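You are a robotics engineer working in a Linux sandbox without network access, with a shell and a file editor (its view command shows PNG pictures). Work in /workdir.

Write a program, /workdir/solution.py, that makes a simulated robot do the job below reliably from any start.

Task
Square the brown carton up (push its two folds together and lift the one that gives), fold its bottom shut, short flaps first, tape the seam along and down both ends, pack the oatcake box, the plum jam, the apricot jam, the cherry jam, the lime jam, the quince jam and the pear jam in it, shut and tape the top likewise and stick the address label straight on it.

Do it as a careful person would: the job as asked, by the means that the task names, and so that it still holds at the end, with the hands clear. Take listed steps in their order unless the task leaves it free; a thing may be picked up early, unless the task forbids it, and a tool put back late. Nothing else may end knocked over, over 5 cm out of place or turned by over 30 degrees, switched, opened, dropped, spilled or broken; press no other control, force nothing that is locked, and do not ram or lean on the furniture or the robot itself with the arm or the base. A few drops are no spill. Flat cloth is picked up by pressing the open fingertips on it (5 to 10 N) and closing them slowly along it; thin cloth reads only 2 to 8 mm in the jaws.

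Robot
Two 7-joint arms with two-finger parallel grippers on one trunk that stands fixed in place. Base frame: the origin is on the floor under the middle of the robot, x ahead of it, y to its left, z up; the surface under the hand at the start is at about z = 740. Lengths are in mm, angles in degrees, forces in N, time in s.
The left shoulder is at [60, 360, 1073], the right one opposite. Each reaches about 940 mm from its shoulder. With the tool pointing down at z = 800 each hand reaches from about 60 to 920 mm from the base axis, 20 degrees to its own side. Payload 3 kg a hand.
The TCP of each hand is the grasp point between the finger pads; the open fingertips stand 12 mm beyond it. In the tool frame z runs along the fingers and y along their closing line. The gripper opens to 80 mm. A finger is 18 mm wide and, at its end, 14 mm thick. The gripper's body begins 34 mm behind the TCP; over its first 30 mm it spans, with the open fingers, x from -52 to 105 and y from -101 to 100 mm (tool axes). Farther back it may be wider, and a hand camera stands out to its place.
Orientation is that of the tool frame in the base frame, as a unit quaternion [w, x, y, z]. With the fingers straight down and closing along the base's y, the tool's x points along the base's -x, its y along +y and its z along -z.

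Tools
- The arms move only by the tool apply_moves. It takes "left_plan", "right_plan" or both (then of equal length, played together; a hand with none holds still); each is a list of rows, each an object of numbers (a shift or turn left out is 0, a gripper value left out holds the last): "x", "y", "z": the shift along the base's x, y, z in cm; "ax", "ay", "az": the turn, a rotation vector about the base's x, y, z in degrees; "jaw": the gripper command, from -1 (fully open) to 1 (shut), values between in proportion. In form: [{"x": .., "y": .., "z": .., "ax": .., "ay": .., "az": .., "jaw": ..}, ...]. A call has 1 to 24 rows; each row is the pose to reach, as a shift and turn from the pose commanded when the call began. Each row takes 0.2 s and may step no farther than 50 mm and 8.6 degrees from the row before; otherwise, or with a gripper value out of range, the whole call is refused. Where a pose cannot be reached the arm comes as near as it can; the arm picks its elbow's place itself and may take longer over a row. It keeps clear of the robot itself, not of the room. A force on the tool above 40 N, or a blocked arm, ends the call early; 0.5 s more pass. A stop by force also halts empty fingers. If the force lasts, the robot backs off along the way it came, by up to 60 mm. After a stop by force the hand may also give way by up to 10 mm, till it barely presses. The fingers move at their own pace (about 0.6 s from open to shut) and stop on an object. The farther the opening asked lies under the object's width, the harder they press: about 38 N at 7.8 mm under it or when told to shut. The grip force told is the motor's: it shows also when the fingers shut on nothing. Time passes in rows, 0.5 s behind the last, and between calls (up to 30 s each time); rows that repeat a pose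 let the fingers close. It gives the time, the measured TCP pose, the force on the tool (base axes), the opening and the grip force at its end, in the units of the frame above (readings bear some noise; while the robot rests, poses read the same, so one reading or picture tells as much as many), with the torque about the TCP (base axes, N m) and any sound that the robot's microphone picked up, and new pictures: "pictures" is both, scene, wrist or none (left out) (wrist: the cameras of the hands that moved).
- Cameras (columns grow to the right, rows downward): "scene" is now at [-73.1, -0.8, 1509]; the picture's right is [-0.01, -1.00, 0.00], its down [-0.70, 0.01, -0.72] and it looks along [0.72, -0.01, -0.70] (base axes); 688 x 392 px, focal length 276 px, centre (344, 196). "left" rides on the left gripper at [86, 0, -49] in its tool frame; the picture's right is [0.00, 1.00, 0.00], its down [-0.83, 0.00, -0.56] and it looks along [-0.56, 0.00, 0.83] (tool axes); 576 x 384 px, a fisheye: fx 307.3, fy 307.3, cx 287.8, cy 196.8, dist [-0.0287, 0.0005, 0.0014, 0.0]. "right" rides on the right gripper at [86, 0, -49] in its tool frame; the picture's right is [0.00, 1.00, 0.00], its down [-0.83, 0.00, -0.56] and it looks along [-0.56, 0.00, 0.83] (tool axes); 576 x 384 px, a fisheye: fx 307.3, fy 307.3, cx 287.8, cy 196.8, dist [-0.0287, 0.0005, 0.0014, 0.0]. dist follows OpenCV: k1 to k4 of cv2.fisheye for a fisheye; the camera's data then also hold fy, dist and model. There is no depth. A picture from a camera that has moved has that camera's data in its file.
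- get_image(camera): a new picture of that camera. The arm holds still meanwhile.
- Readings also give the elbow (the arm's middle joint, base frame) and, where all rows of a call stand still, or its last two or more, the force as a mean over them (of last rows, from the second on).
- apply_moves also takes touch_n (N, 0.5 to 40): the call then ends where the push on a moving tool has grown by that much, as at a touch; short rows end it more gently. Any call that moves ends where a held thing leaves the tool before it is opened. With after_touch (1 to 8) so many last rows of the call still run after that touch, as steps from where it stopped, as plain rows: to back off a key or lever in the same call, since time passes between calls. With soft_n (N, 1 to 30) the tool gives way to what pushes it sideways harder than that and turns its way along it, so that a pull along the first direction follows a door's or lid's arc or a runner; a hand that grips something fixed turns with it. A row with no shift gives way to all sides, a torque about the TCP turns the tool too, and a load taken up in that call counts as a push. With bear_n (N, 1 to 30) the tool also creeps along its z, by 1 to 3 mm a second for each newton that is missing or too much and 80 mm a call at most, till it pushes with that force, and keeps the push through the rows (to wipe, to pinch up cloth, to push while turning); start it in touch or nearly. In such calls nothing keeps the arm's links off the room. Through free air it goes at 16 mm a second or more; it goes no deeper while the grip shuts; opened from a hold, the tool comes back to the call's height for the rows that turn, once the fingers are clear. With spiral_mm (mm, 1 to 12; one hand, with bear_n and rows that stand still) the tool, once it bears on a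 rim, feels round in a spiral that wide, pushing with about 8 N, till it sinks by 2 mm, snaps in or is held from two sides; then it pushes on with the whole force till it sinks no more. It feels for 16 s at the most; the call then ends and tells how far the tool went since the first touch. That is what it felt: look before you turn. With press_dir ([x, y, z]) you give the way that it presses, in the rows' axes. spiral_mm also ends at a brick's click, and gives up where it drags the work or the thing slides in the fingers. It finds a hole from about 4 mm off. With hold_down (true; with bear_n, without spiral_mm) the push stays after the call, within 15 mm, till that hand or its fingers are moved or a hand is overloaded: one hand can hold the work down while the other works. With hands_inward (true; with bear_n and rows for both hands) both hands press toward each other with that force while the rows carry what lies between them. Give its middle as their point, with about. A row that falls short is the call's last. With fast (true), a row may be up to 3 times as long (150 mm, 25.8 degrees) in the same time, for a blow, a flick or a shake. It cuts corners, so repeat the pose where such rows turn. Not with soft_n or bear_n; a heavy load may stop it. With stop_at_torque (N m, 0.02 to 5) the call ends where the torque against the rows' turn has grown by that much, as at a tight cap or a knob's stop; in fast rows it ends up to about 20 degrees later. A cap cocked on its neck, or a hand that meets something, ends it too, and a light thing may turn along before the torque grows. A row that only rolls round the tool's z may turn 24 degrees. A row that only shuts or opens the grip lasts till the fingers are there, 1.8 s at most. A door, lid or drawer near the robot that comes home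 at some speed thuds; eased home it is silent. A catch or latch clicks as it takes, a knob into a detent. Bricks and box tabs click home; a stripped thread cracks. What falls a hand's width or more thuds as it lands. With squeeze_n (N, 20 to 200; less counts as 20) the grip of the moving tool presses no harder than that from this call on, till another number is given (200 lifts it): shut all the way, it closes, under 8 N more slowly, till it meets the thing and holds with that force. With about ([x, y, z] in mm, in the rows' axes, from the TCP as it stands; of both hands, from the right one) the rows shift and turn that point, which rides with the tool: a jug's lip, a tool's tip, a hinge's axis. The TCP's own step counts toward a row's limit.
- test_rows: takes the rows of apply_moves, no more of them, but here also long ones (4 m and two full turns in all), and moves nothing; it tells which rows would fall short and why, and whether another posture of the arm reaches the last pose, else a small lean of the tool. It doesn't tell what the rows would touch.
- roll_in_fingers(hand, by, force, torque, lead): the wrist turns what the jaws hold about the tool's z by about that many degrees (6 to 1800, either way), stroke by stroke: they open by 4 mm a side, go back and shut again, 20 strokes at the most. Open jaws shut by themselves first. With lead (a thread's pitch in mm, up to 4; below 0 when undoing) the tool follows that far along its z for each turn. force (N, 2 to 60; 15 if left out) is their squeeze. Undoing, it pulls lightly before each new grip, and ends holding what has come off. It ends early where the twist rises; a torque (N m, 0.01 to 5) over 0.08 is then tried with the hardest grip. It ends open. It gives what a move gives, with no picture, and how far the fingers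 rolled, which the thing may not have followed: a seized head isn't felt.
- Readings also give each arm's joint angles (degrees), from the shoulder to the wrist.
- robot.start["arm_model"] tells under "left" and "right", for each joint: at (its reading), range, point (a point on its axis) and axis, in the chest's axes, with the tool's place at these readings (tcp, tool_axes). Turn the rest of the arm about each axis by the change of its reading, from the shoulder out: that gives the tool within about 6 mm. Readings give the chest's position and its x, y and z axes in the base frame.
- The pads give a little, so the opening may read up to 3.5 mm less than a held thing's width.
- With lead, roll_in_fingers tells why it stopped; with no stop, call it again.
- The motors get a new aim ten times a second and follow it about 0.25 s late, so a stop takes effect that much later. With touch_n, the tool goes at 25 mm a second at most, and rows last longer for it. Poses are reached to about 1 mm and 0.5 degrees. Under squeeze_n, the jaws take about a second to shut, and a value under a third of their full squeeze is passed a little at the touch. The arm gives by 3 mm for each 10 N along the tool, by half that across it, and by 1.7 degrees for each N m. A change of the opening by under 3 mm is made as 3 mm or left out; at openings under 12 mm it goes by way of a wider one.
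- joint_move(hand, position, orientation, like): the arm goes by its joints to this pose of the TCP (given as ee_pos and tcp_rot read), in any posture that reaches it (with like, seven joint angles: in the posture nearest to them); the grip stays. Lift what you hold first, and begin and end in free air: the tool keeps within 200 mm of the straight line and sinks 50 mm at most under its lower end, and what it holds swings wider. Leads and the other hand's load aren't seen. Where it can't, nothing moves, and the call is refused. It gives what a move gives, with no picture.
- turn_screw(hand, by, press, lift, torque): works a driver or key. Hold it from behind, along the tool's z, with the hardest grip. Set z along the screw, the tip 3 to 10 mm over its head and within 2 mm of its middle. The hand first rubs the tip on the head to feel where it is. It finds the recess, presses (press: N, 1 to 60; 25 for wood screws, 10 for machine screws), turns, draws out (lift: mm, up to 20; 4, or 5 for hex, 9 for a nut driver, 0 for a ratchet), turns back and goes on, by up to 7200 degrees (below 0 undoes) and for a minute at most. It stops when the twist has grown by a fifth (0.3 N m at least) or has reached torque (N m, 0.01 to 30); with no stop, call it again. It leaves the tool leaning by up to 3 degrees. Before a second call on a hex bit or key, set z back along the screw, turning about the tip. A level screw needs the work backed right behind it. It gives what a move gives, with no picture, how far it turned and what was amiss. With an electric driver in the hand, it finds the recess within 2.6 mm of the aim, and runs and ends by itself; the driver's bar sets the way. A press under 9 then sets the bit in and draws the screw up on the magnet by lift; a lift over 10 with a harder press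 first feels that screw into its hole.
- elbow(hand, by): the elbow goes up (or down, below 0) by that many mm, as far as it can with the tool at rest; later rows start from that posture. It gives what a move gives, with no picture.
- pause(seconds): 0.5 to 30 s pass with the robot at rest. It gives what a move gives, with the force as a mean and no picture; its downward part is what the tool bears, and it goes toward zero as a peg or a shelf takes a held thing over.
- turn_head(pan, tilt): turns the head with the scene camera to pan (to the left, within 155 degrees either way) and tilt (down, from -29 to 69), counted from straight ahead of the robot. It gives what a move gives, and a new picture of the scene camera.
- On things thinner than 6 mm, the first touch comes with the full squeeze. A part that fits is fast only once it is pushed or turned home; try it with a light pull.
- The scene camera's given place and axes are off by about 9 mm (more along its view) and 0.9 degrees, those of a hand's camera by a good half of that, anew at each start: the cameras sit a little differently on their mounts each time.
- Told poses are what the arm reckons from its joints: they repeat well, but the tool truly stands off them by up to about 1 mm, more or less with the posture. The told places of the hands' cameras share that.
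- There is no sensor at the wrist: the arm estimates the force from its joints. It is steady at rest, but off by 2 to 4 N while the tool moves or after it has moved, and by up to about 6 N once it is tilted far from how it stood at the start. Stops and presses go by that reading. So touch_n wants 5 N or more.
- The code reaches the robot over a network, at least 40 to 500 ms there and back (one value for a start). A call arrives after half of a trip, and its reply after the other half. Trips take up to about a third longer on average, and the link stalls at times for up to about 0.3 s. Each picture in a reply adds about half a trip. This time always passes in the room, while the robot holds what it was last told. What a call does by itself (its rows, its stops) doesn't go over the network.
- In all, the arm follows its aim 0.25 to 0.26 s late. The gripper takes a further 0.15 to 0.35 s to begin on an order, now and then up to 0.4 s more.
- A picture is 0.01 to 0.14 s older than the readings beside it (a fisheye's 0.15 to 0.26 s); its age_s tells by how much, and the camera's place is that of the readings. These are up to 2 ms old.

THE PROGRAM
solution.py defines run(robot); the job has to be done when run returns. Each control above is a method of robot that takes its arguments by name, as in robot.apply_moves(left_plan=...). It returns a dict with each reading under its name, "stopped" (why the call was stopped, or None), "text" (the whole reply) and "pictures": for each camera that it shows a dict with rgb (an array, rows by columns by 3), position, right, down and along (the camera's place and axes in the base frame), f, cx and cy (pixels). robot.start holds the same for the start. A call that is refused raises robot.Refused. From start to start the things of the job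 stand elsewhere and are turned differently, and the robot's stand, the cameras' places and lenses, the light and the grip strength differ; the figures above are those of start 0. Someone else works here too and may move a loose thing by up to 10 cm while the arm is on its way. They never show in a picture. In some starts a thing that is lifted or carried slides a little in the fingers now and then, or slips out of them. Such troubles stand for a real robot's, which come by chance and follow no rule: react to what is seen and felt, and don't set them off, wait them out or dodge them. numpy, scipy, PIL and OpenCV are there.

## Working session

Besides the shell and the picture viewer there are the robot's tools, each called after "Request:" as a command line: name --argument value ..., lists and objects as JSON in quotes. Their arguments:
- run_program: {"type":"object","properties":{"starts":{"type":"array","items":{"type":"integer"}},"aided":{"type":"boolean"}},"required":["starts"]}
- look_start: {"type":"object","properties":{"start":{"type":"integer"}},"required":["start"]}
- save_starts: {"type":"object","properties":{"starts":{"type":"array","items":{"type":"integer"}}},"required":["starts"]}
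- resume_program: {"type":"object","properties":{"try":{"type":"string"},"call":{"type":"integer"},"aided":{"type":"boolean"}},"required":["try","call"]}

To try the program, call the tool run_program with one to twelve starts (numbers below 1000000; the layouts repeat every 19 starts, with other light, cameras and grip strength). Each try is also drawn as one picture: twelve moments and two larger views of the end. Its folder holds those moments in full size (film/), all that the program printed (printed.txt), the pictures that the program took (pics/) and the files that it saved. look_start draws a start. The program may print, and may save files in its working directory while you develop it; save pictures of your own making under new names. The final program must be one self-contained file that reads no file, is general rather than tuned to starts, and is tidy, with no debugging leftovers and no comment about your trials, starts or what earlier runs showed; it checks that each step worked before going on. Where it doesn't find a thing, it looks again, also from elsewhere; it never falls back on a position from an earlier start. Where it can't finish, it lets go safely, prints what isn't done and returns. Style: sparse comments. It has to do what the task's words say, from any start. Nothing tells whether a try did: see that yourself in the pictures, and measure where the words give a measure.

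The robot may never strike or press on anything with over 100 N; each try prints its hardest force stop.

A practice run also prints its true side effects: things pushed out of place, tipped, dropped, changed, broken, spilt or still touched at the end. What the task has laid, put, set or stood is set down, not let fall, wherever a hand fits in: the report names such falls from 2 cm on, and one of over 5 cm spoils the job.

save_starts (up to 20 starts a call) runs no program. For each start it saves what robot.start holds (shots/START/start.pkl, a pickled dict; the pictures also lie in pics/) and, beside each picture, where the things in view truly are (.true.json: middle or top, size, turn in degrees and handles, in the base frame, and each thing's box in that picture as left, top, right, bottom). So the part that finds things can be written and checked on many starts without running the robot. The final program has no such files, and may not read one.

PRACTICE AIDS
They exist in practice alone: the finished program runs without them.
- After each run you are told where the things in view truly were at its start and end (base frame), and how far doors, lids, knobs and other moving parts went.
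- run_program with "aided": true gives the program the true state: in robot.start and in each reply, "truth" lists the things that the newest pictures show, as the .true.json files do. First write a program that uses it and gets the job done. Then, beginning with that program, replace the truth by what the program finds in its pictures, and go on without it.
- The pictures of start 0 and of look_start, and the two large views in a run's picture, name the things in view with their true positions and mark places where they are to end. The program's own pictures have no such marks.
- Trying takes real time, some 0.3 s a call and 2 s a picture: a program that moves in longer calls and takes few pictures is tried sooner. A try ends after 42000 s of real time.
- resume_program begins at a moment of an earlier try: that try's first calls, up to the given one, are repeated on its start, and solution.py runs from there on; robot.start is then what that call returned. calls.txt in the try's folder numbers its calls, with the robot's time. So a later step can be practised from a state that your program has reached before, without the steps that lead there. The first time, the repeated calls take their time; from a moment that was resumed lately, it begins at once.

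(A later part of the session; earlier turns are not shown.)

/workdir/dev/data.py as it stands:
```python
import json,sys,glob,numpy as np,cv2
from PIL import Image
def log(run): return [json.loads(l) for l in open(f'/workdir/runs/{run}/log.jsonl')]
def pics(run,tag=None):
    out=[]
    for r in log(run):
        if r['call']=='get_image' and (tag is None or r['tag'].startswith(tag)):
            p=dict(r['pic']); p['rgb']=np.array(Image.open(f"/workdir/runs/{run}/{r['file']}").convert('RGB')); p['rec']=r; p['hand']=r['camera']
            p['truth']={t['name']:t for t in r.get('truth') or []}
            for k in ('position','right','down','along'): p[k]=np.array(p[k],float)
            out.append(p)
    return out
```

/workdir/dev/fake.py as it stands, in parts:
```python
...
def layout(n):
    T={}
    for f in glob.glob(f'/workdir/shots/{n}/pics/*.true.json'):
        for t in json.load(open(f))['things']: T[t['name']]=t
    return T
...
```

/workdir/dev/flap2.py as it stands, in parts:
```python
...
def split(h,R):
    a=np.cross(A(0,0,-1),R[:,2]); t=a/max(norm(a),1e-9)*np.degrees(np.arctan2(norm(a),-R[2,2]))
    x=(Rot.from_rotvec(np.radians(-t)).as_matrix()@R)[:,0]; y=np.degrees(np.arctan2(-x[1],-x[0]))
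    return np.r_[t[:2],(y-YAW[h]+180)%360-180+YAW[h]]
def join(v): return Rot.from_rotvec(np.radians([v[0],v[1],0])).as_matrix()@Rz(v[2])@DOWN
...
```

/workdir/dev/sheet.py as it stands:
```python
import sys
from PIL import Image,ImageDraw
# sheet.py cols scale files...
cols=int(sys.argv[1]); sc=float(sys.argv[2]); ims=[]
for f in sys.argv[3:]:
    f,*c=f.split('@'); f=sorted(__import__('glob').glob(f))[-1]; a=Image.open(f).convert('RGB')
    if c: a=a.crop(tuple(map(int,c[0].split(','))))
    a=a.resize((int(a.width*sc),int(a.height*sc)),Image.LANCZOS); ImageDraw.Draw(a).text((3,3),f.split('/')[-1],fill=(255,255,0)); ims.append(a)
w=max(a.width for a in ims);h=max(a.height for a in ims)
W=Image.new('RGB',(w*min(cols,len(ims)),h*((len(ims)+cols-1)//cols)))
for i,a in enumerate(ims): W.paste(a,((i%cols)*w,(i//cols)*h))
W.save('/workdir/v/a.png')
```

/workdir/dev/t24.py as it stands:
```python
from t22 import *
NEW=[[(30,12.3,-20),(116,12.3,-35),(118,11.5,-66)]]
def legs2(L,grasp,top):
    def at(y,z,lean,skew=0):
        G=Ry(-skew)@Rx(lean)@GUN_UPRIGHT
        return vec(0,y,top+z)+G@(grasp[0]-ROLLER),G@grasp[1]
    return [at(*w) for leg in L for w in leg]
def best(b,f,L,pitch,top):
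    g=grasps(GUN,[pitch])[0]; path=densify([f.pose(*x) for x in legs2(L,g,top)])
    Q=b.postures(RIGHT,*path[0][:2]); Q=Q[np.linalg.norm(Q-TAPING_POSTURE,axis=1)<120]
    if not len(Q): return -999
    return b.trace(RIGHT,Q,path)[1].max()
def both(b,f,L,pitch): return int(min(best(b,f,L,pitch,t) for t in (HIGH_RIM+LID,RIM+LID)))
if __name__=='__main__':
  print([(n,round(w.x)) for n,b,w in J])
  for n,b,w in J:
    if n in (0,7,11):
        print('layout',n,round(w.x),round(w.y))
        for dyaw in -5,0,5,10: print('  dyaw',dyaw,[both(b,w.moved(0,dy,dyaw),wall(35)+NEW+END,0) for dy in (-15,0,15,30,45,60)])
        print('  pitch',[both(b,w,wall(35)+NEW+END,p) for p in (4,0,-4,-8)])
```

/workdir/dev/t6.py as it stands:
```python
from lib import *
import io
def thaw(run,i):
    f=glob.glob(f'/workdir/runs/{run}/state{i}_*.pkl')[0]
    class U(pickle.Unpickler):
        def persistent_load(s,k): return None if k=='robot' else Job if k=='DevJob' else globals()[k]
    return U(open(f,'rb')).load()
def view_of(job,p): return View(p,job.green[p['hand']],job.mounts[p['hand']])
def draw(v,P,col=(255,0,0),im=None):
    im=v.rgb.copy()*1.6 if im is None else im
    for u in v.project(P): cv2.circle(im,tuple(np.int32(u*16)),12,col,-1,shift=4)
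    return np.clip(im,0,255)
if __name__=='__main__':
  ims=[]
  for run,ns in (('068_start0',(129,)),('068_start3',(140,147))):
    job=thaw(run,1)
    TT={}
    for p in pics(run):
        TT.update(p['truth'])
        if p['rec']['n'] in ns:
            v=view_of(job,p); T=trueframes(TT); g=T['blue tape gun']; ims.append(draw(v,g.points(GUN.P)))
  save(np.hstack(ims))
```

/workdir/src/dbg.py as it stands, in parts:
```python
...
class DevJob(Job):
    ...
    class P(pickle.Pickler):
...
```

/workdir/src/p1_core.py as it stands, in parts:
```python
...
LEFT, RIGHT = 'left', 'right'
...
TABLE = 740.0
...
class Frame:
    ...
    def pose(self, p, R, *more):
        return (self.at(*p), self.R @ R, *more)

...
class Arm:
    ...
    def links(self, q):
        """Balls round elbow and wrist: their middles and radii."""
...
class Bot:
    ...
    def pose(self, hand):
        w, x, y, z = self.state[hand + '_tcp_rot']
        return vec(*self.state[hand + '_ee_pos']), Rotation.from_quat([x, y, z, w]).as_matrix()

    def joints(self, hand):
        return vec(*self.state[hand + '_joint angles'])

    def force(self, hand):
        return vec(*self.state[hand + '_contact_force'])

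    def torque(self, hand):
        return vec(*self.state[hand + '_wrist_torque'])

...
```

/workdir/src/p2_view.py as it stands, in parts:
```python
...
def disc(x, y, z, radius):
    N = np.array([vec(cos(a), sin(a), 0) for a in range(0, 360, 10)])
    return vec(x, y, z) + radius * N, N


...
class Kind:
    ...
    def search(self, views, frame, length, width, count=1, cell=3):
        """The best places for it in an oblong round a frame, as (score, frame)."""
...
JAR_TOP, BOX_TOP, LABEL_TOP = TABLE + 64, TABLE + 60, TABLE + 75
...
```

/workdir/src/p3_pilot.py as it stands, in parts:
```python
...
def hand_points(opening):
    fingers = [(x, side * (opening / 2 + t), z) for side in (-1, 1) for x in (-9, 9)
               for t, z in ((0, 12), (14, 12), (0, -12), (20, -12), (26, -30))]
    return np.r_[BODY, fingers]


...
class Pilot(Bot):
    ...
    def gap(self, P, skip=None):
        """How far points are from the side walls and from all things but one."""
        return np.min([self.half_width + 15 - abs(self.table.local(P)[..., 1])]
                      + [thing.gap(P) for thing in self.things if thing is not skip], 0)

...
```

View /workdir/v/a.png

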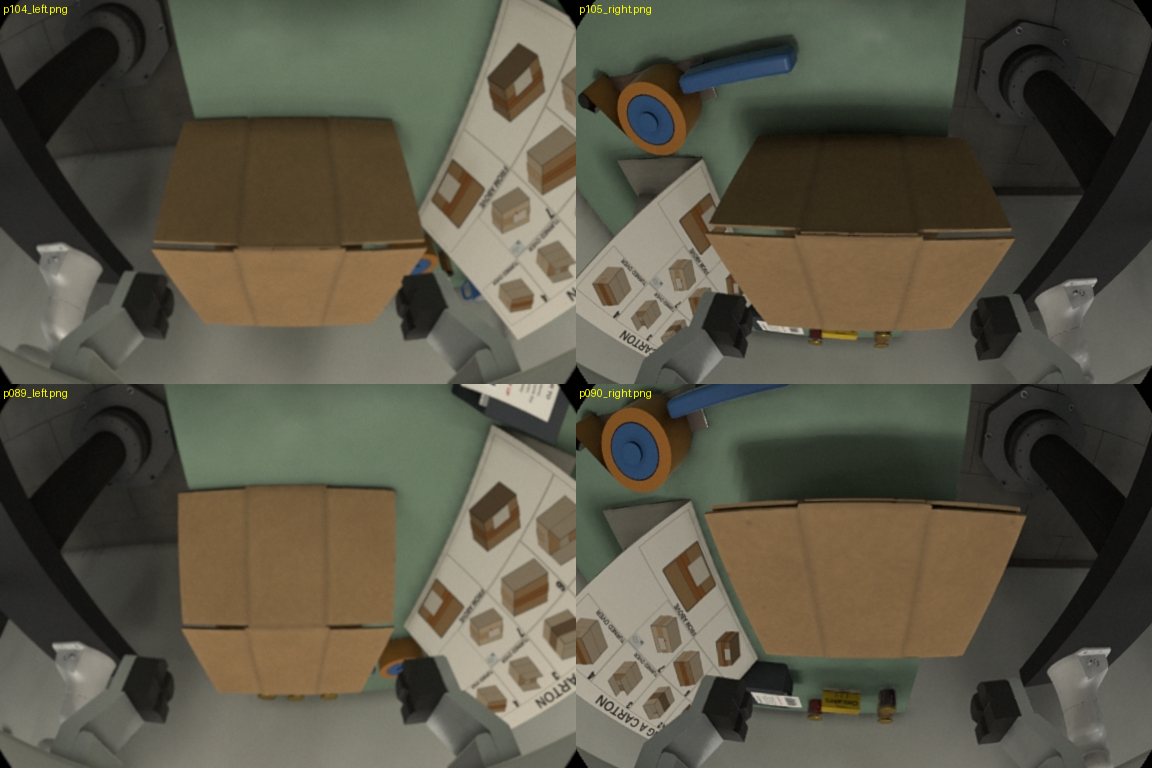

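```bash
cd /workdir/dev; cat lib.py | head -50; cat > t28.py <<'P'
from t6 import *
for run,st,ns in (('075_start14',3,(111,124,137,138)),('075_start10',3,range(100,150))):
    job=thaw(run,st); b=job.bot
    print([(t.name[:6],round(t.frame.x),round(t.frame.y)) for t in b.things],job.slide)
    for l in open(f'/workdir/runs/{run}/log.jsonl'):
        r=json.loads(l)
        if r['call']=='apply_moves' and r['n'] in ns and (run.endswith('14') or 'stopped' in r['note'] or abs(r['right_contact_force'][2])>10):
            b.state=r; p,R=b.pose(RIGHT); P=p+hand_points(72)@R.T; B,rad=b.arms[RIGHT].links(b.joints(RIGHT)[None])
            print(r['n'],p,b.force(RIGHT),b.torque(RIGHT)*10,'low',P[P[:,2].argmin()],[(t.name[:6],round(t.gap(P).min()),round((t.gap(B[0])-rad).min())) for t in b.things if t.gap(P).min()<40 or (t.gap(B[0])-rad).min()<30], (B[0,:,2]-rad-TABLE).min(),r['note'][:90])
P
python3 t28.py; grep -n -i -E "pushed|place|tipped" ../runs/075_start14/printed.txt | head
```

```text
import glob
for _f in sorted(glob.glob('/workdir/src/p[0-9]_*.py')): exec(compile(open(_f).read(),_f,'exec'))
from data import *
import pickle,time,os
np.set_printoptions(precision=1,suppress=True,linewidth=220)
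def save(im,f='/workdir/v/a.png'): Image.fromarray(np.uint8(im)).save(f)
def trueframes(T):
    o={}
    for n,t in T.items():
        if n.endswith(' jam') or n=='oatcake box': o[n]=Frame(*t['centre'][:2],t['yaw'])
        elif n=='address label': o[n]=Frame(*t['centre'][:2],t['yaw']+90)
        elif n=='blue tape gun': o[n]=Frame(*t['handles'][0][:2],t['yaw']).moved(50,0)
        elif n=='brown carton': o[n]=Frame(*t['centre'][:2],t['yaw']+90).moved(0,-85)
    return o
def err(f,t,period=360): return 'None' if f is None else str(vec(*t.local(f.origin)[:2],wrap(f.yaw-t.yaw,period)))
[('oatcak', 724, 428), ('label', 866, 324), ('tape g', 813, -316), ('flat c', 645, -96), ('plum j', 599, 420), ('aprico', 603, 526), ('cherry', 805, 503), ('lime j', 733, -421), ('quince', 649, -421), ('pear j', 577, -409)] (-35, 0, np.float64(-0.0))
111 [ 636.6 -259.8  848.6] [ 1.5 -0.6  0.7] [-0.8 -0.9  3.5] low [ 551.9 -294.8  786.7] [('flat c', 15, 154), ('quince', 24, 48), ('pear j', 16, 49)] 92.58591194275823 stopped in row 7 (right hand): the force on the tool passed its limit at 94 N (the reading
124 [ 635.4 -256.6  843.5] [1.8 0.5 1.7] [-1.7 -1.5  3. ] low [ 550.1 -290.3  781.6] [('flat c', 12, 147), ('quince', 23, 45), ('pear j', 19, 43)] 88.92055652549584 stopped in row 7 (right hand): the force on the tool passed its limit at 40 N (the reading
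137 [ 637.8 -247.3  832.7] [ 0.8  2.9 12.8] [-15.7   5.2   1.2] low [ 552.2 -284.   773. ] [('tape g', 37, 145), ('flat c', 2, 136), ('quince', 18, 37), ('pear j', 19, 37)] 87.19651025400265 
138 [ 639.1 -231.4  830.8] [ 0.4 -8.   4.6] [-2.2 -1.5  2.3] low [ 554.2 -265.7  768.7] [('flat c', 0, 123), ('quince', 18, 22), ('pear j', 16, 21)] 76.18241395690598 
[('label', 844, 295), ('tape g', 793, -395), ('flat c', 686, -155), ('quince', 595, -423), ('cherry', 639, 424), ('plum j', 817, 415), ('oatcak', 731, 464), ('aprico', 622, 333), ('lime j', 698, -496), ('pear j', 602, -519)] (-35, 0, np.float64(0.0))
108 [ 687.1 -232.7  921.2] [ 0.9  0.2 20.3] [1.4 1.6 0.5] low [ 637.2 -233.8  906. ] [('flat c', 0, 104)] 278.6219173251129 
112 [ 685.7 -160.1  865.6] [-0.7  1.2  2.3] [ 2.5 -0.2  2.4] low [ 635.7 -161.   850.6] [('flat c', 0, 54)] 228.72386812916943 stopped in row 8 (right hand): the force on the tool changed by as much as was asked; the 
124 [ 687.9 -308.5  843.7] [ 0.8 -1.3 -0.7] [ 1.3 -0.9  1.9] low [ 600.5 -350.1  790.2] [('flat c', 3, 140), ('quince', 7, 76), ('lime j', 33, 47)] 106.92742130537601 stopped in row 7 (right hand): the force on the tool passed its limit at 44 N (the reading
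137 [ 688.5 -309.3  842.8] [ 5.8 -1.6 30.2] [-26.   23.3   6.4] low [ 601.9 -351.8  788.7] [('flat c', 3, 140), ('quince', 6, 75), ('lime j', 32, 47)] 106.7766460567741 
138 [ 689.9 -296.7  841.5] [  8.5 -15.   27. ] [-31.  14.  13.] low [ 605.7 -342.2  786. ] [('flat c', 0, 127), ('quince', 4, 73), ('lime j', 36, 47)] 109.89420535347108 
139 [ 689.8 -295.7  841.5] [  8.8 -17.9  27.3] [-30.3  14.   12.3] low [ 605.5 -340.7  785.9] [('flat c', 0, 126), ('quince', 4, 72), ('lime j', 36, 47)] 109.80618886225398 
```

```bash
cd /workdir/dev; cat > t28.py <<'P'
from t6 import *
for run,st,ns,nm in (('075_start14',3,(111,124,137,138),'pear'),('075_start10',3,(124,137,138),'quince')):
    job=thaw(run,st); b=job.bot
    t=[t for t in b.things if t.name.startswith(nm)][0]
    for l in open(f'/workdir/runs/{run}/log.jsonl'):
        r=json.loads(l)
        if r['call']=='apply_moves' and r['n'] in ns:
            b.state=r; p,R=b.pose(RIGHT); Q=(disc(t.frame.x,t.frame.y,JAR_TOP,22)[0]-p)@R
            print(r['n']); print(Q[::3].T)
P
python3 t28.py; python3 lg.py 075_start10 88 125 | cut -c1-220
```

```text
111
[[ -52.9  -49.1  -43.5  -37.6  -33.   -30.9  -32.   -35.8  -41.4  -47.3  -51.9  -54. ]
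 [ -49.6  -52.5  -59.8  -69.5  -78.9  -85.6  -87.8  -84.9  -77.6  -67.9  -58.5  -51.8]
 [-142.8 -132.5 -125.8 -124.4 -128.8 -137.8 -148.9 -159.2 -166.  -167.3 -162.9 -154. ]]
124
[[ -52.4  -48.4  -42.7  -36.8  -32.2  -30.3  -31.6  -35.6  -41.3  -47.2  -51.7  -53.7]
 [ -43.7  -46.8  -54.2  -63.8  -73.2  -79.8  -81.8  -78.7  -71.3  -61.7  -52.3  -45.7]
 [-146.5 -136.3 -129.7 -128.6 -133.3 -142.4 -153.5 -163.7 -170.2 -171.3 -166.7 -157.6]]
137
[[ -48.6  -44.3  -38.5  -32.5  -28.2  -26.5  -28.   -32.3  -38.2  -44.1  -48.5  -50.1]
 [ -44.2  -47.   -54.2  -63.9  -73.4  -80.2  -82.5  -79.7  -72.5  -62.9  -53.3  -46.5]
 [-155.4 -145.3 -138.7 -137.5 -141.9 -150.9 -161.9 -172.1 -178.7 -179.9 -175.4 -166.5]]
138
[[ -44.9  -41.   -35.2  -29.3  -24.7  -22.7  -23.9  -27.9  -33.6  -39.5  -44.1  -46.1]
 [ -40.5  -43.5  -50.8  -60.5  -69.8  -76.5  -78.5  -75.5  -68.2  -58.6  -49.2  -42.6]
 [-173.8 -163.6 -157.  -155.8 -160.3 -169.4 -180.5 -190.8 -197.4 -198.5 -194.  -184.9]]
124
[[ -35.   -30.8  -25.1  -19.6  -15.7  -14.5  -16.2  -20.5  -26.1  -31.6  -35.5  -36.8]
 [ -83.7  -86.1  -93.1 -102.9 -112.9 -120.3 -123.2 -120.8 -113.8 -104.   -94.   -86.6]
 [-106.8  -96.5  -89.6  -87.8  -91.8 -100.3 -111.2 -121.5 -128.4 -130.2 -126.2 -117.7]]
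137
[[ -33.1  -28.8  -23.   -17.4  -13.4  -12.1  -13.8  -18.1  -23.9  -29.5  -33.5  -34.8]
 [ -84.9  -87.2  -94.1 -103.8 -113.8 -121.2 -124.2 -121.9 -115.  -105.3  -95.4  -87.9]
 [-105.7  -95.4  -88.4  -86.6  -90.5  -99.  -109.9 -120.1 -127.1 -128.9 -125.  -116.5]]
138
[[ -33.2  -28.7  -22.6  -16.7  -12.4  -10.9  -12.6  -17.1  -23.2  -29.1  -33.4  -34.9]
 [ -89.4  -91.3  -97.9 -107.4 -117.3 -124.9 -128.1 -126.2 -119.6 -110.1 -100.2  -92.7]
 [-116.2 -105.9  -98.9  -97.  -100.7 -109.  -119.8 -130.1 -137.1 -139.1 -135.3 -127. ]]
88 apply begin:1456>travel:746>play:237 l[717 211 866]F[0 0 1]w48 r[722 -245 865]F[1 0 0]w48 
89 apply square:1476>open_out:1491>play:237 l[717 211 806]F[0 0 1]w48 r[723 -244 807]F[1 0 1]w48 
90 pause square:1476>open_out:1492>look:1137 l[717 211 806]F[-1 0 0]w48 r[722 -244 806]F[1 -1 0]w48 
91 get_i square:1476>open_out:1492>look:1138  
92 get_i square:1476>open_out:1492>look:1138  
93 apply square:1476>open_out:1498>play:237 l[718 195 756]F[-2 23 4]w48 r[724 -230 756]F[2 -22 0]w48 
94 apply square:1476>open_out:1499>play:237 l[718 186 754]F[0 13 2]w48 r[723 -224 831]F[1 -11 3]w48 
95 apply square:1476>open_out:1499>play:237 l[696 137 755]F[2 6 1]w48 r[701 -197 908]F[1 -6 9]w48 
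96 apply square:1476>open_out:1499>play:237 l[684 101 755]F[0 0 4]w48 r[689 -151 922]F[0 -2 0]w48 row 17 (right hand): passed its limit at 40 N 
97 apply back_out:1462>shift:263>play:237 l[685 111 781]F[2 -1 3]w48 r[688 -160 946]F[1 1 -1]w48 
98 apply back_out:1462>shift:263>play:237 l[684 131 796]F[2 -1 3]w48 r[689 -180 962]F[0 0 0]w48 
99 apply back_out:1462>shift:263>play:237 l[684 131 896]F[3 0 2]w48 r[689 -180 1062]F[1 0 1]w48 
100 apply inspect:1203>travel:746>play:237 l[718 234 1030]F[1 -1 2]w80 r[722 -264 1030]F[1 0 0]w80 
101 pause square:1479>inspect:1204>look:1137 l[718 234 1030]F[1 -1 2]w80 r[722 -265 1030]F[1 0 -1]w80 
102 get_i square:1479>inspect:1204>look:1138  
103 get_i square:1479>inspect:1204>look:1138  
103 CARTON lying 2 guess (720.2, -16.4, 0.7) [85] got (685.9, -106.8, 0.2) [34] 0.72 true (810.0, -226.0, -90.0) [33] [32.8]
104 apply begin:1456>travel:746>play:237 l[685 111 864]F[0 0 3]w48 r[686 -321 954]F[0 1 0]w48 
105 apply square:1476>open_out:1491>play:237 l[685 110 805]F[1 0 2]w48 r[686 -321 894]F[1 -1 -1]w48 
106 apply square:1476>open_out:1498>play:237 l[686 96 754]F[0 12 3]w48 r[686 -306 846]F[0 -10 6]w48 
107 apply square:1476>open_out:1499>play:237 l[686 48 756]F[0 6 2]w48 r[687 -279 911]F[0 -5 9]w48 
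108 apply square:1476>open_out:1499>play:237 l[686 16 756]F[1 6 2]w48 r[687 -233 921]F[1 0 20]w48 
109 apply square:1476>open_out:1501>play:237 l[685 12 756]F[1 0 1]w48 r[686 -234 903]F[1 1 5]w48 
110 apply square:1476>open_out:1502>play:237 l[685 102 907]F[-1 -1 2]w48 r[686 -233 903]F[2 1 3]w48 
111 apply square:1476>open_out:1503>play:237 l[685 102 907]F[-1 0 2]w48 r[686 -184 881]F[0 0 1]w48 
112 apply square:1476>open_out:1505>play:237 l[685 102 907]F[0 0 3]w48 r[686 -160 866]F[-1 1 2]w48 row 8 (right hand): changed by as much as was asked
113 apply square:1476>open_out:1506>play:237 l[685 102 907]F[0 0 3]w48 r[686 -239 917]F[0 1 0]w48 
114 apply square:1476>open_out:1506>play:237 l[685 102 907]F[0 0 3]w48 r[686 -328 982]F[0 1 0]w48 
115 apply inspect:1203>travel:746>play:237 l[685 101 1031]F[1 -1 2]w80 r[687 -330 1029]F[0 0 0]w80 
116 pause square:1479>inspect:1204>look:1137 l[685 101 1031]F[1 -1 2]w80 r[687 -330 1030]F[0 0 0]w80 
117 get_i square:1479>inspect:1204>look:1138  
118 get_i square:1479>inspect:1204>look:1138  
118 CARTON lying 2 guess (686.1, -149.4, 0.2) [85] got (685.7, -154.7, -0.4) [82] 0.69 true (687.5, -156.0, 0.2) [80] [80.3]
118 STEP 3 standing it bottom up wall 263
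119 apply begin:1456>travel:741>play:237 l[643 36 981]F[1 0 5]w80 r[687 -330 1030]F[1 0 -1]w80 
120 apply begin:1456>travel:741>play:237 l[686 14 981]F[3 0 4]w80 r[687 -330 1029]F[1 0 -1]w80 
121 joint travel:743>take_posture:755>reposture:291 l[686 13 981]F[3 1 2]w80 r[687 -330 1029]F[2 -1 -1]w80 
122 apply begin:1456>travel:746>play:237 l[686 15 980]F[2 0 4]w72 r[685 -327 1004]F[1 -1 0]w72 
123 apply begin:1456>travel:746>play:237 l[686 15 980]F[2 0 3]w72 r[683 -324 980]F[1 -1 0]w72 
124 apply tumble:1515>play:237 l[686 1 833]F[2 -1 3]w72 r[688 -308 844]F[1 -1 -1]w72 row 7 (right hand): passed its limit at 44 N 
125 apply back_out:1462>shift:263>play:237 l[686 11 857]F[4 -1 4]w72 r[689 -318 871]F[1 -1 -1]w72 
```

```bash
cd /workdir/dev; cat > t29.py <<'P'
import json,glob,sys,re
I=lambda v:'['+' '.join('%d'%round(x) for x in v)+']'
for run in sorted(glob.glob('/workdir/runs/'+sys.argv[1]+'*')):
    try: L=[json.loads(l) for l in open(run+'/log.jsonl')]
    except Exception: continue
    o=[r for r in L if r['call']=='apply_moves' and re.search(r'open_out:\d+>play',r['where'])]
    if o: print(run.split('/')[-1],' '.join(f"{r['right_ee_pos'][2]:.0f}:{r['right_contact_force'][1]:.0f},{r['right_contact_force'][2]:.0f}{'!' if 'limit' in r['note'] else ''}" for r in o if r['right_ee_pos'][2]>820), [re.search(r'got \(.*?\) (\[\d+\])',r['text'])[1] for r in L if r['call']=='say' and r['text'].startswith('CARTON lying')])
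P
python3 t29.py 0[67] | cut -c1-260
```

```text
Traceback (most recent call last):
  File "/workdir/dev/t29.py", line 6, in <module>
    o=[r for r in L if r['call']=='apply_moves' and re.search(r'open_out:\d+>play',r['where'])]
                                                                                   ~^^^^^^^^^
KeyError: 'where'
```

```bash
cd /workdir/dev; sed -i "s/r\['where'\])\]/r.get('where',''))]/" t29.py; python3 t29.py '0[67]' | cut -c1-260
```

```text
068_start0 830:-9,1 905:-5,4 914:-3,6 882:-3,2 866:-1,2 925:-1,1 ['[81]']
068_start3 830:-10,4 907:-7,5 915:-4,7 882:-1,-1 866:-2,1 924:-1,0 ['[84]']
070_start0 890:-1,-1 834:-10,2 906:-4,3 915:-4,7 910:0,15 906:-1,7 881:-3,2 867:-1,3 917:-1,1 983:0,1 ['[81]']
070_start11 884:-2,1 854:-9,3 909:-6,4 914:-4,5 903:-1,4 903:-1,3 881:-4,0 866:-1,2 916:0,-1 981:-1,-2 ['[82]']
070_start3 885:0,1 829:-8,3 905:-3,4 913:-3,4 909:-1,13 905:-0,5 881:-3,1 865:-1,1 917:-2,-0 982:-2,-1 ['[83]']
071_start0 889:-1,0 830:-10,3 905:-6,4 914:-3,7 910:1,15 906:-1,8 881:-3,3 866:-2,3 918:-1,2 983:-2,0 ['[0]', '[4]', '[0]', '[4]', '[0]', '[4]', '[82]']
071_start11 884:-2,2 854:-10,4 909:-6,5 914:-3,6 910:0,16 904:0,6 881:-2,0 866:-2,-1 917:-1,-2 983:-2,-2 ['[0]', '[4]', '[0]', '[4]', '[0]', '[4]', '[82]']
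071_start13 943:-1,-1 836:1,0 831:-9,3 908:-5,7 915:-0,7 906:2,7 906:2,4 881:2,0 866:3,2 917:3,0 982:0,-1 ['[0]', '[4]', '[0]', '[4]', '[0]', '[4]', '[82]']
071_start3 888:-1,2 830:-11,3 906:-6,6 914:-4,3 910:1,15 905:-0,7 881:-3,2 866:-1,2 918:-2,-2 983:-2,0 ['[0]', '[4]', '[0]', '[4]', '[0]', '[4]', '[85]']
072_start0 830:-10,1 905:-5,3 914:-3,6 910:0,16 906:0,8 881:-3,3 866:-1,2 917:-2,2 982:-1,1 ['[82]']
072_start11 854:-8,2 908:-6,5 914:-4,3 909:-1,15 905:0,7 880:-4,-0 866:0,-0 918:-0,-2 983:-0,-1 ['[84]']
072_start13 832:-9,3 907:-4,5 921:-0,15 905:1,7 904:3,4 880:-0,1 866:1,3 918:3,1 982:3,-1 ['[82]']
072_start3 831:-12,4 907:-6,6 914:-3,5 910:-1,14 905:1,6 881:-2,2 866:-0,2 917:-1,-1 982:-2,-0 ['[84]']
075_start10 831:-11,3 908:-6,9 922:-2,0! 894:-1,-1 846:-10,6 911:-5,9 921:0,20 903:1,5 903:1,3 881:-0,1 866:1,2 917:1,-0 982:1,0 ['[34]', '[82]', '[82]']
075_start14 830:-10,4 907:-4,4 923:-4,20 905:-1,0! 910:0,-0 862:-5,2 912:-2,3 913:-1,2 905:1,4 904:2,3 881:0,-0 866:2,1 917:1,1 981:1,-1 ['[42]', '[82]', '[84]', '[84]']
075_start15 840:-8,3 908:-4,6 914:-0,4 910:3,13 905:3,4 882:1,0 866:3,2 916:1,-2 981:2,-1 ['[84]']
075_start2 831:-12,4 907:-6,7 914:-1,5 905:-0,6 905:0,5 881:-1,1 865:1,2 917:0,0 981:-0,1 ['[84]']
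075_start4 838:-9,3 906:-5,4 914:-2,7 909:1,16 904:-1,6 881:-1,2 866:-1,2 917:-0,1 982:-1,0 ['[82]']
075_start7 831:-12,4 908:-6,9 914:-2,1 903:-0,2 903:0,3 881:1,-0 865:1,2 916:0,-1 981:1,-1 ['[82]']
075_start8 846:-8,7 910:-4,8 922:-3,23 904:-2,7 904:-2,4 881:0,3 866:1,3 918:1,1 983:0,1 ['[82]']
```

```bash
cd /workdir; ls runs/076_start14/*.png | head -40 | tr '\n' ' '; python3 dev/sheet.py 2 2 runs/075_start14/p105_right.png@0,20,280,200 runs/075_start14/p186_right.png@150,0,430,180 'runs/076_start14/p*_left.png@150,0,430,180' 'runs/076_start14/p*_scene.png@300,80,580,260'
```

```text
runs/076_start14/film.png runs/076_start14/p186_right.png runs/076_start14/p191_right.png runs/076_start14/p194_right.png runs/076_start14/p197_right.png runs/076_start14/p200_right.png runs/076_start14/p203_right.png runs/076_start14/p206_right.png runs/076_start14/p209_right.png runs/076_start14/p212_right.png runs/076_start14/p215_right.png runs/076_start14/p218_right.png runs/076_start14/p221_right.png runs/076_start14/p224_right.png runs/076_start14/p225_scene.png runs/076_start14/p226_left.png 
```

View /workdir/v/a.png

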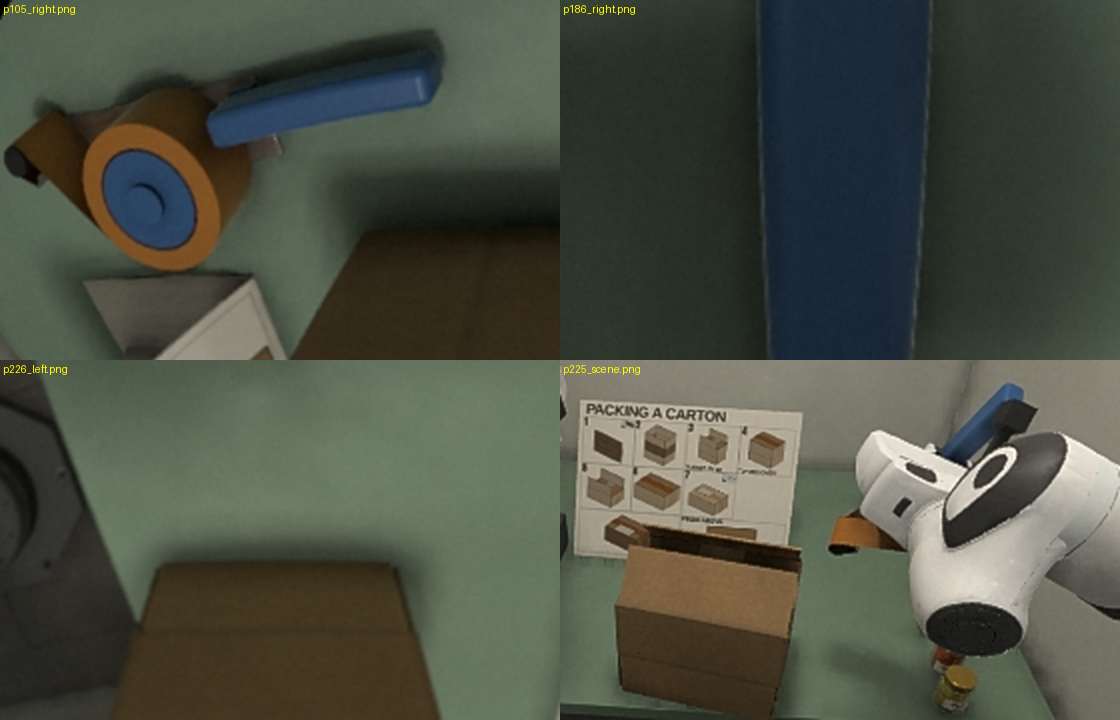

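```bash
cd /workdir/dev; python3 - <<'P'
from fake import *
names=set()
for n in range(19):
    T=layout(n); names|=set(T)
print([n for n in names if not n.startswith('brown')])
for n in (0,3,7,11,14,15):
    T=layout(n); print(n,{k:{a:(np.round(b).tolist() if not isinstance(b,str) else b) for a,b in v.items() if a in('centre','size','yaw','top')} for k,v in T.items() if 'sheet' in k or 'instr' in k or 'card ' in k or 'pack' in k})
P
cat t27.py; python3 lg.py 075_start7 'limit|leant|FAIL|block|STEP' | cut -c1-250; python3 lg.py 075_start15 'limit|leant|FAIL|block|THINGS' | cut -c1-350
```

```text
['address label', 'lime jam', 'apricot jam', 'plum jam', 'quince jam', 'cherry jam', 'oatcake box', 'blue tape gun', 'pear jam', 'label feeder']
0 {}
3 {}
7 {}
11 {}
14 {}
15 {}
from t24 import *
import sys
n,b,w=J[0]; b.things=[]
def scan(f,L,pitch,top):
    g=(vec(0,0,TABLE+29),Ry(-pitch)@DOWN); path=densify([f.pose(*x) for x in legs2(L,g,top)])
    Q=b.postures(RIGHT,*path[0][:2])
    if not len(Q): return -99,None
    M=b.trace(RIGHT,Q,path)[1]; return max(-99,M.max()),Q[M.argmax()]
L=wall(30)+NEW+END[:1]+[END[1]]
L[0]=L[0][1:]
if __name__=='__main__':
  for yaw in map(int,sys.argv[2:]):
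    o=[]
    for y in range(-300,151,50):
        o.append('%3d/%3d'%tuple(scan(Frame(620,y,yaw),L,int(sys.argv[1]),t)[0] for t in (HIGH_RIM+LID,RIM+LID)))
    print('%4d'%yaw,' '.join(o),flush=True)
0 STEP 0 looking round wall 0
20 STEP 1 making room wall 37
75 STEP 2 squaring the carton wall 161
94 STEP 3 standing it bottom up wall 225
105 STEP 4 shutting the bottom wall 269
145 STEP 5 taping the bottom wall 391
239 STEP 6 turning it over wall 819
250 STEP 7 spreading the top flaps wall 864
271 STEP 8 packing wall 907
380 STEP 9 shutting the top wall 1179
415 STEP 10 taping the top wall 1283
456 tape:1557>run_tape:1588>play:237 the left forearm leant on something, up to 4 N
460 tape:1557>run_tape:1592>play:237 the left forearm leant on something, up to 52 N / hardest press of base, trunk or arm so far: 45 N / row 19 (left hand): the arm was blocked (forearm on something outside)
460 FAIL <lambda>:1696>tape:1557>run_tape:1592>play:237>send:252>check_stop:259 Stopped('stopped in row 19 (left hand): the arm was blocked (forearm on something outside)')
20 THINGS [('oatca', 783, 422, -22), ('label', 941, 283, 13), ('tape ', 865, -356, 8), ('flat ', 715, 20, 13), ('plum ', 660, 293, 0), ('quinc', 674, -338, 0), ('lime ', 650, -227, 0), ('cherr', 780, 303, 0), ('apric', 663, 400, 0), ('pear ', 736, -229, 0)] table 580 35 0.0 600.0000000000001
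206 FAIL <lambda>:1691>tape:1557>run_tape:1577>handle:1297>get_ready:1568>begin:1456>travel:739>require:30 Trouble('no safe way for the arm')
```

```bash
cd /workdir; python3 dev/lg.py 075_start7 453 460 | cut -c1-250; python3 dev/lg.py 075_start7 THINGS | cut -c1-350; python3 - <<'P'
import json
for l in open('/workdir/runs/075_start7/log.jsonl'):
    r=json.loads(l)
    if r['call']=='apply_moves' and r['n'] in (446,447,448,449,450,453,454,455,456,457,458,459,460): print(r['n'], r['where'][-30:],r['left_ee_pos'],r['left_joint angles'],r['left_elbow'])
P
python3 dev/sheet.py 2 0.85 runs/075_start7/pics/000_scene.png runs/075_start15/pics/000_scene.png $(ls runs/075_start7/film/* | tail -2)
```

```text
453 apply tape:1557>run_tape:1587>play:237 l[647 384 1145]F[0 -1 4]w80 r[628 28 1045]F[-1 -3 10]w22 heard: rip, rip
454 apply tape:1557>run_tape:1587>play:237 l[647 384 1145]F[0 -1 3]w80 r[652 159 1030]F[-1 -3 7]w22 heard: rip, rip
455 apply tape:1557>run_tape:1587>play:237 l[647 384 1145]F[0 0 2]w80 r[666 242 961]F[-1 -3 3]w22 
456 apply tape:1557>run_tape:1588>play:237 l[607 -78 879]F[0 1 2]w80 r[666 243 961]F[-2 -2 3]w22 the left forearm leant on something, up to 4 N
457 apply tape:1557>run_tape:1589>play:237 l[608 -78 858]F[-2 2 9]w80 r[666 243 961]F[0 -2 4]w22 
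458 apply tape:1557>run_tape:1590>play:237 l[608 -79 858]F[0 0 8]w80 r[668 255 892]F[0 4 0]w22 heard: rip, rip, snap, rip
459 apply tape:1557>run_tape:1591>play:237 l[608 -79 858]F[0 1 8]w80 r[668 248 940]F[-2 -3 -2]w22 
460 apply tape:1557>run_tape:1592>play:237 l[643 303 1162]F[1 1 3]w80 r[667 249 941]F[-1 -2 -2]w22 the left forearm leant on something, up to 52 N / hardest press of base, trunk or arm so far: 45 N / row 19 (left hand): the arm was blocked (forearm o
460 FAIL <lambda>:1696>tape:1557>run_tape:1592>play:237>send:252>check_stop:259 Stopped('stopped in row 19 (left hand): the arm was blocked (forearm on something outside)')
20 THINGS [('oatca', 750, 295, 86), ('label', 890, 295, 29), ('tape ', 833, -394, -7), ('flat ', 704, -26, -1), ('plum ', 616, 341, 0), ('lime ', 604, -288, 0), ('quinc', 633, -405, 0), ('cherr', 639, 242, 0), ('apric', 610, 468, 0), ('pear ', 791, -259, 0)] table 525 -12 -0.0 602.5000000000001
446 pe:1557>run_tape:1581>play:237 [630.1, 39.5, 859.5] [1.9, 35.4, 25.3, 108.6, 22.9, 34.4, -96.2] [302.9, 317.0, 1287.2]
447 pe:1557>run_tape:1581>play:237 [630.1, 39.4, 859.2] [1.9, 35.4, 25.3, 108.6, 22.9, 34.5, -96.2] [302.9, 317.0, 1287.2]
448 2>press:285>shift:263>play:237 [630.1, 39.4, 859.2] [1.9, 35.4, 25.3, 108.6, 22.9, 34.5, -96.2] [302.9, 317.0, 1287.2]
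449 2>press:285>shift:263>play:237 [630.1, 39.4, 859.2] [1.9, 35.4, 25.3, 108.6, 22.9, 34.5, -96.2] [302.9, 317.0, 1287.2]
450 pe:1557>run_tape:1584>play:237 [630.1, 39.4, 859.2] [1.9, 35.4, 25.3, 108.6, 22.9, 34.5, -96.2] [302.9, 317.0, 1287.2]
453 pe:1557>run_tape:1587>play:237 [647.1, 384.0, 1144.7] [-18.2, 6.5, 13.5, 99.5, 8.2, 76.9, -106.6] [174.8, 378.1, 1378.0]
454 pe:1557>run_tape:1587>play:237 [647.1, 384.0, 1144.8] [-18.2, 6.4, 13.5, 99.5, 8.2, 76.9, -106.6] [175.0, 377.0, 1378.0]
455 pe:1557>run_tape:1587>play:237 [646.9, 384.0, 1144.8] [-18.2, 6.4, 13.5, 99.5, 8.2, 77.0, -106.6] [174.9, 378.0, 1377.9]
456 pe:1557>run_tape:1588>play:237 [607.1, -77.6, 879.2] [-6.3, 54.5, 54.4, 92.6, -42.4, 52.3, -40.7] [351.1, 324.8, 1217.0]
457 pe:1557>run_tape:1589>play:237 [608.1, -78.0, 857.8] [-5.2, 56.2, 52.6, 92.2, -43.4, 50.6, -40.5] [355.1, 320.9, 1207.0]
458 pe:1557>run_tape:1590>play:237 [607.8, -79.1, 857.8] [-5.1, 56.2, 52.7, 92.1, -43.3, 50.5, -40.4] [355.1, 320.1, 1206.9]
459 pe:1557>run_tape:1591>play:237 [607.8, -79.1, 857.8] [-5.1, 56.2, 52.6, 92.1, -43.3, 50.5, -40.5] [355.1, 320.1, 1206.9]
460 pe:1557>run_tape:1592>play:237 [643.4, 303.4, 1162.0] [-70.2, 27.9, 87.3, 98.6, -18.4, 79.3, -80.5] [188.9, 475.0, 1350.1]
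```

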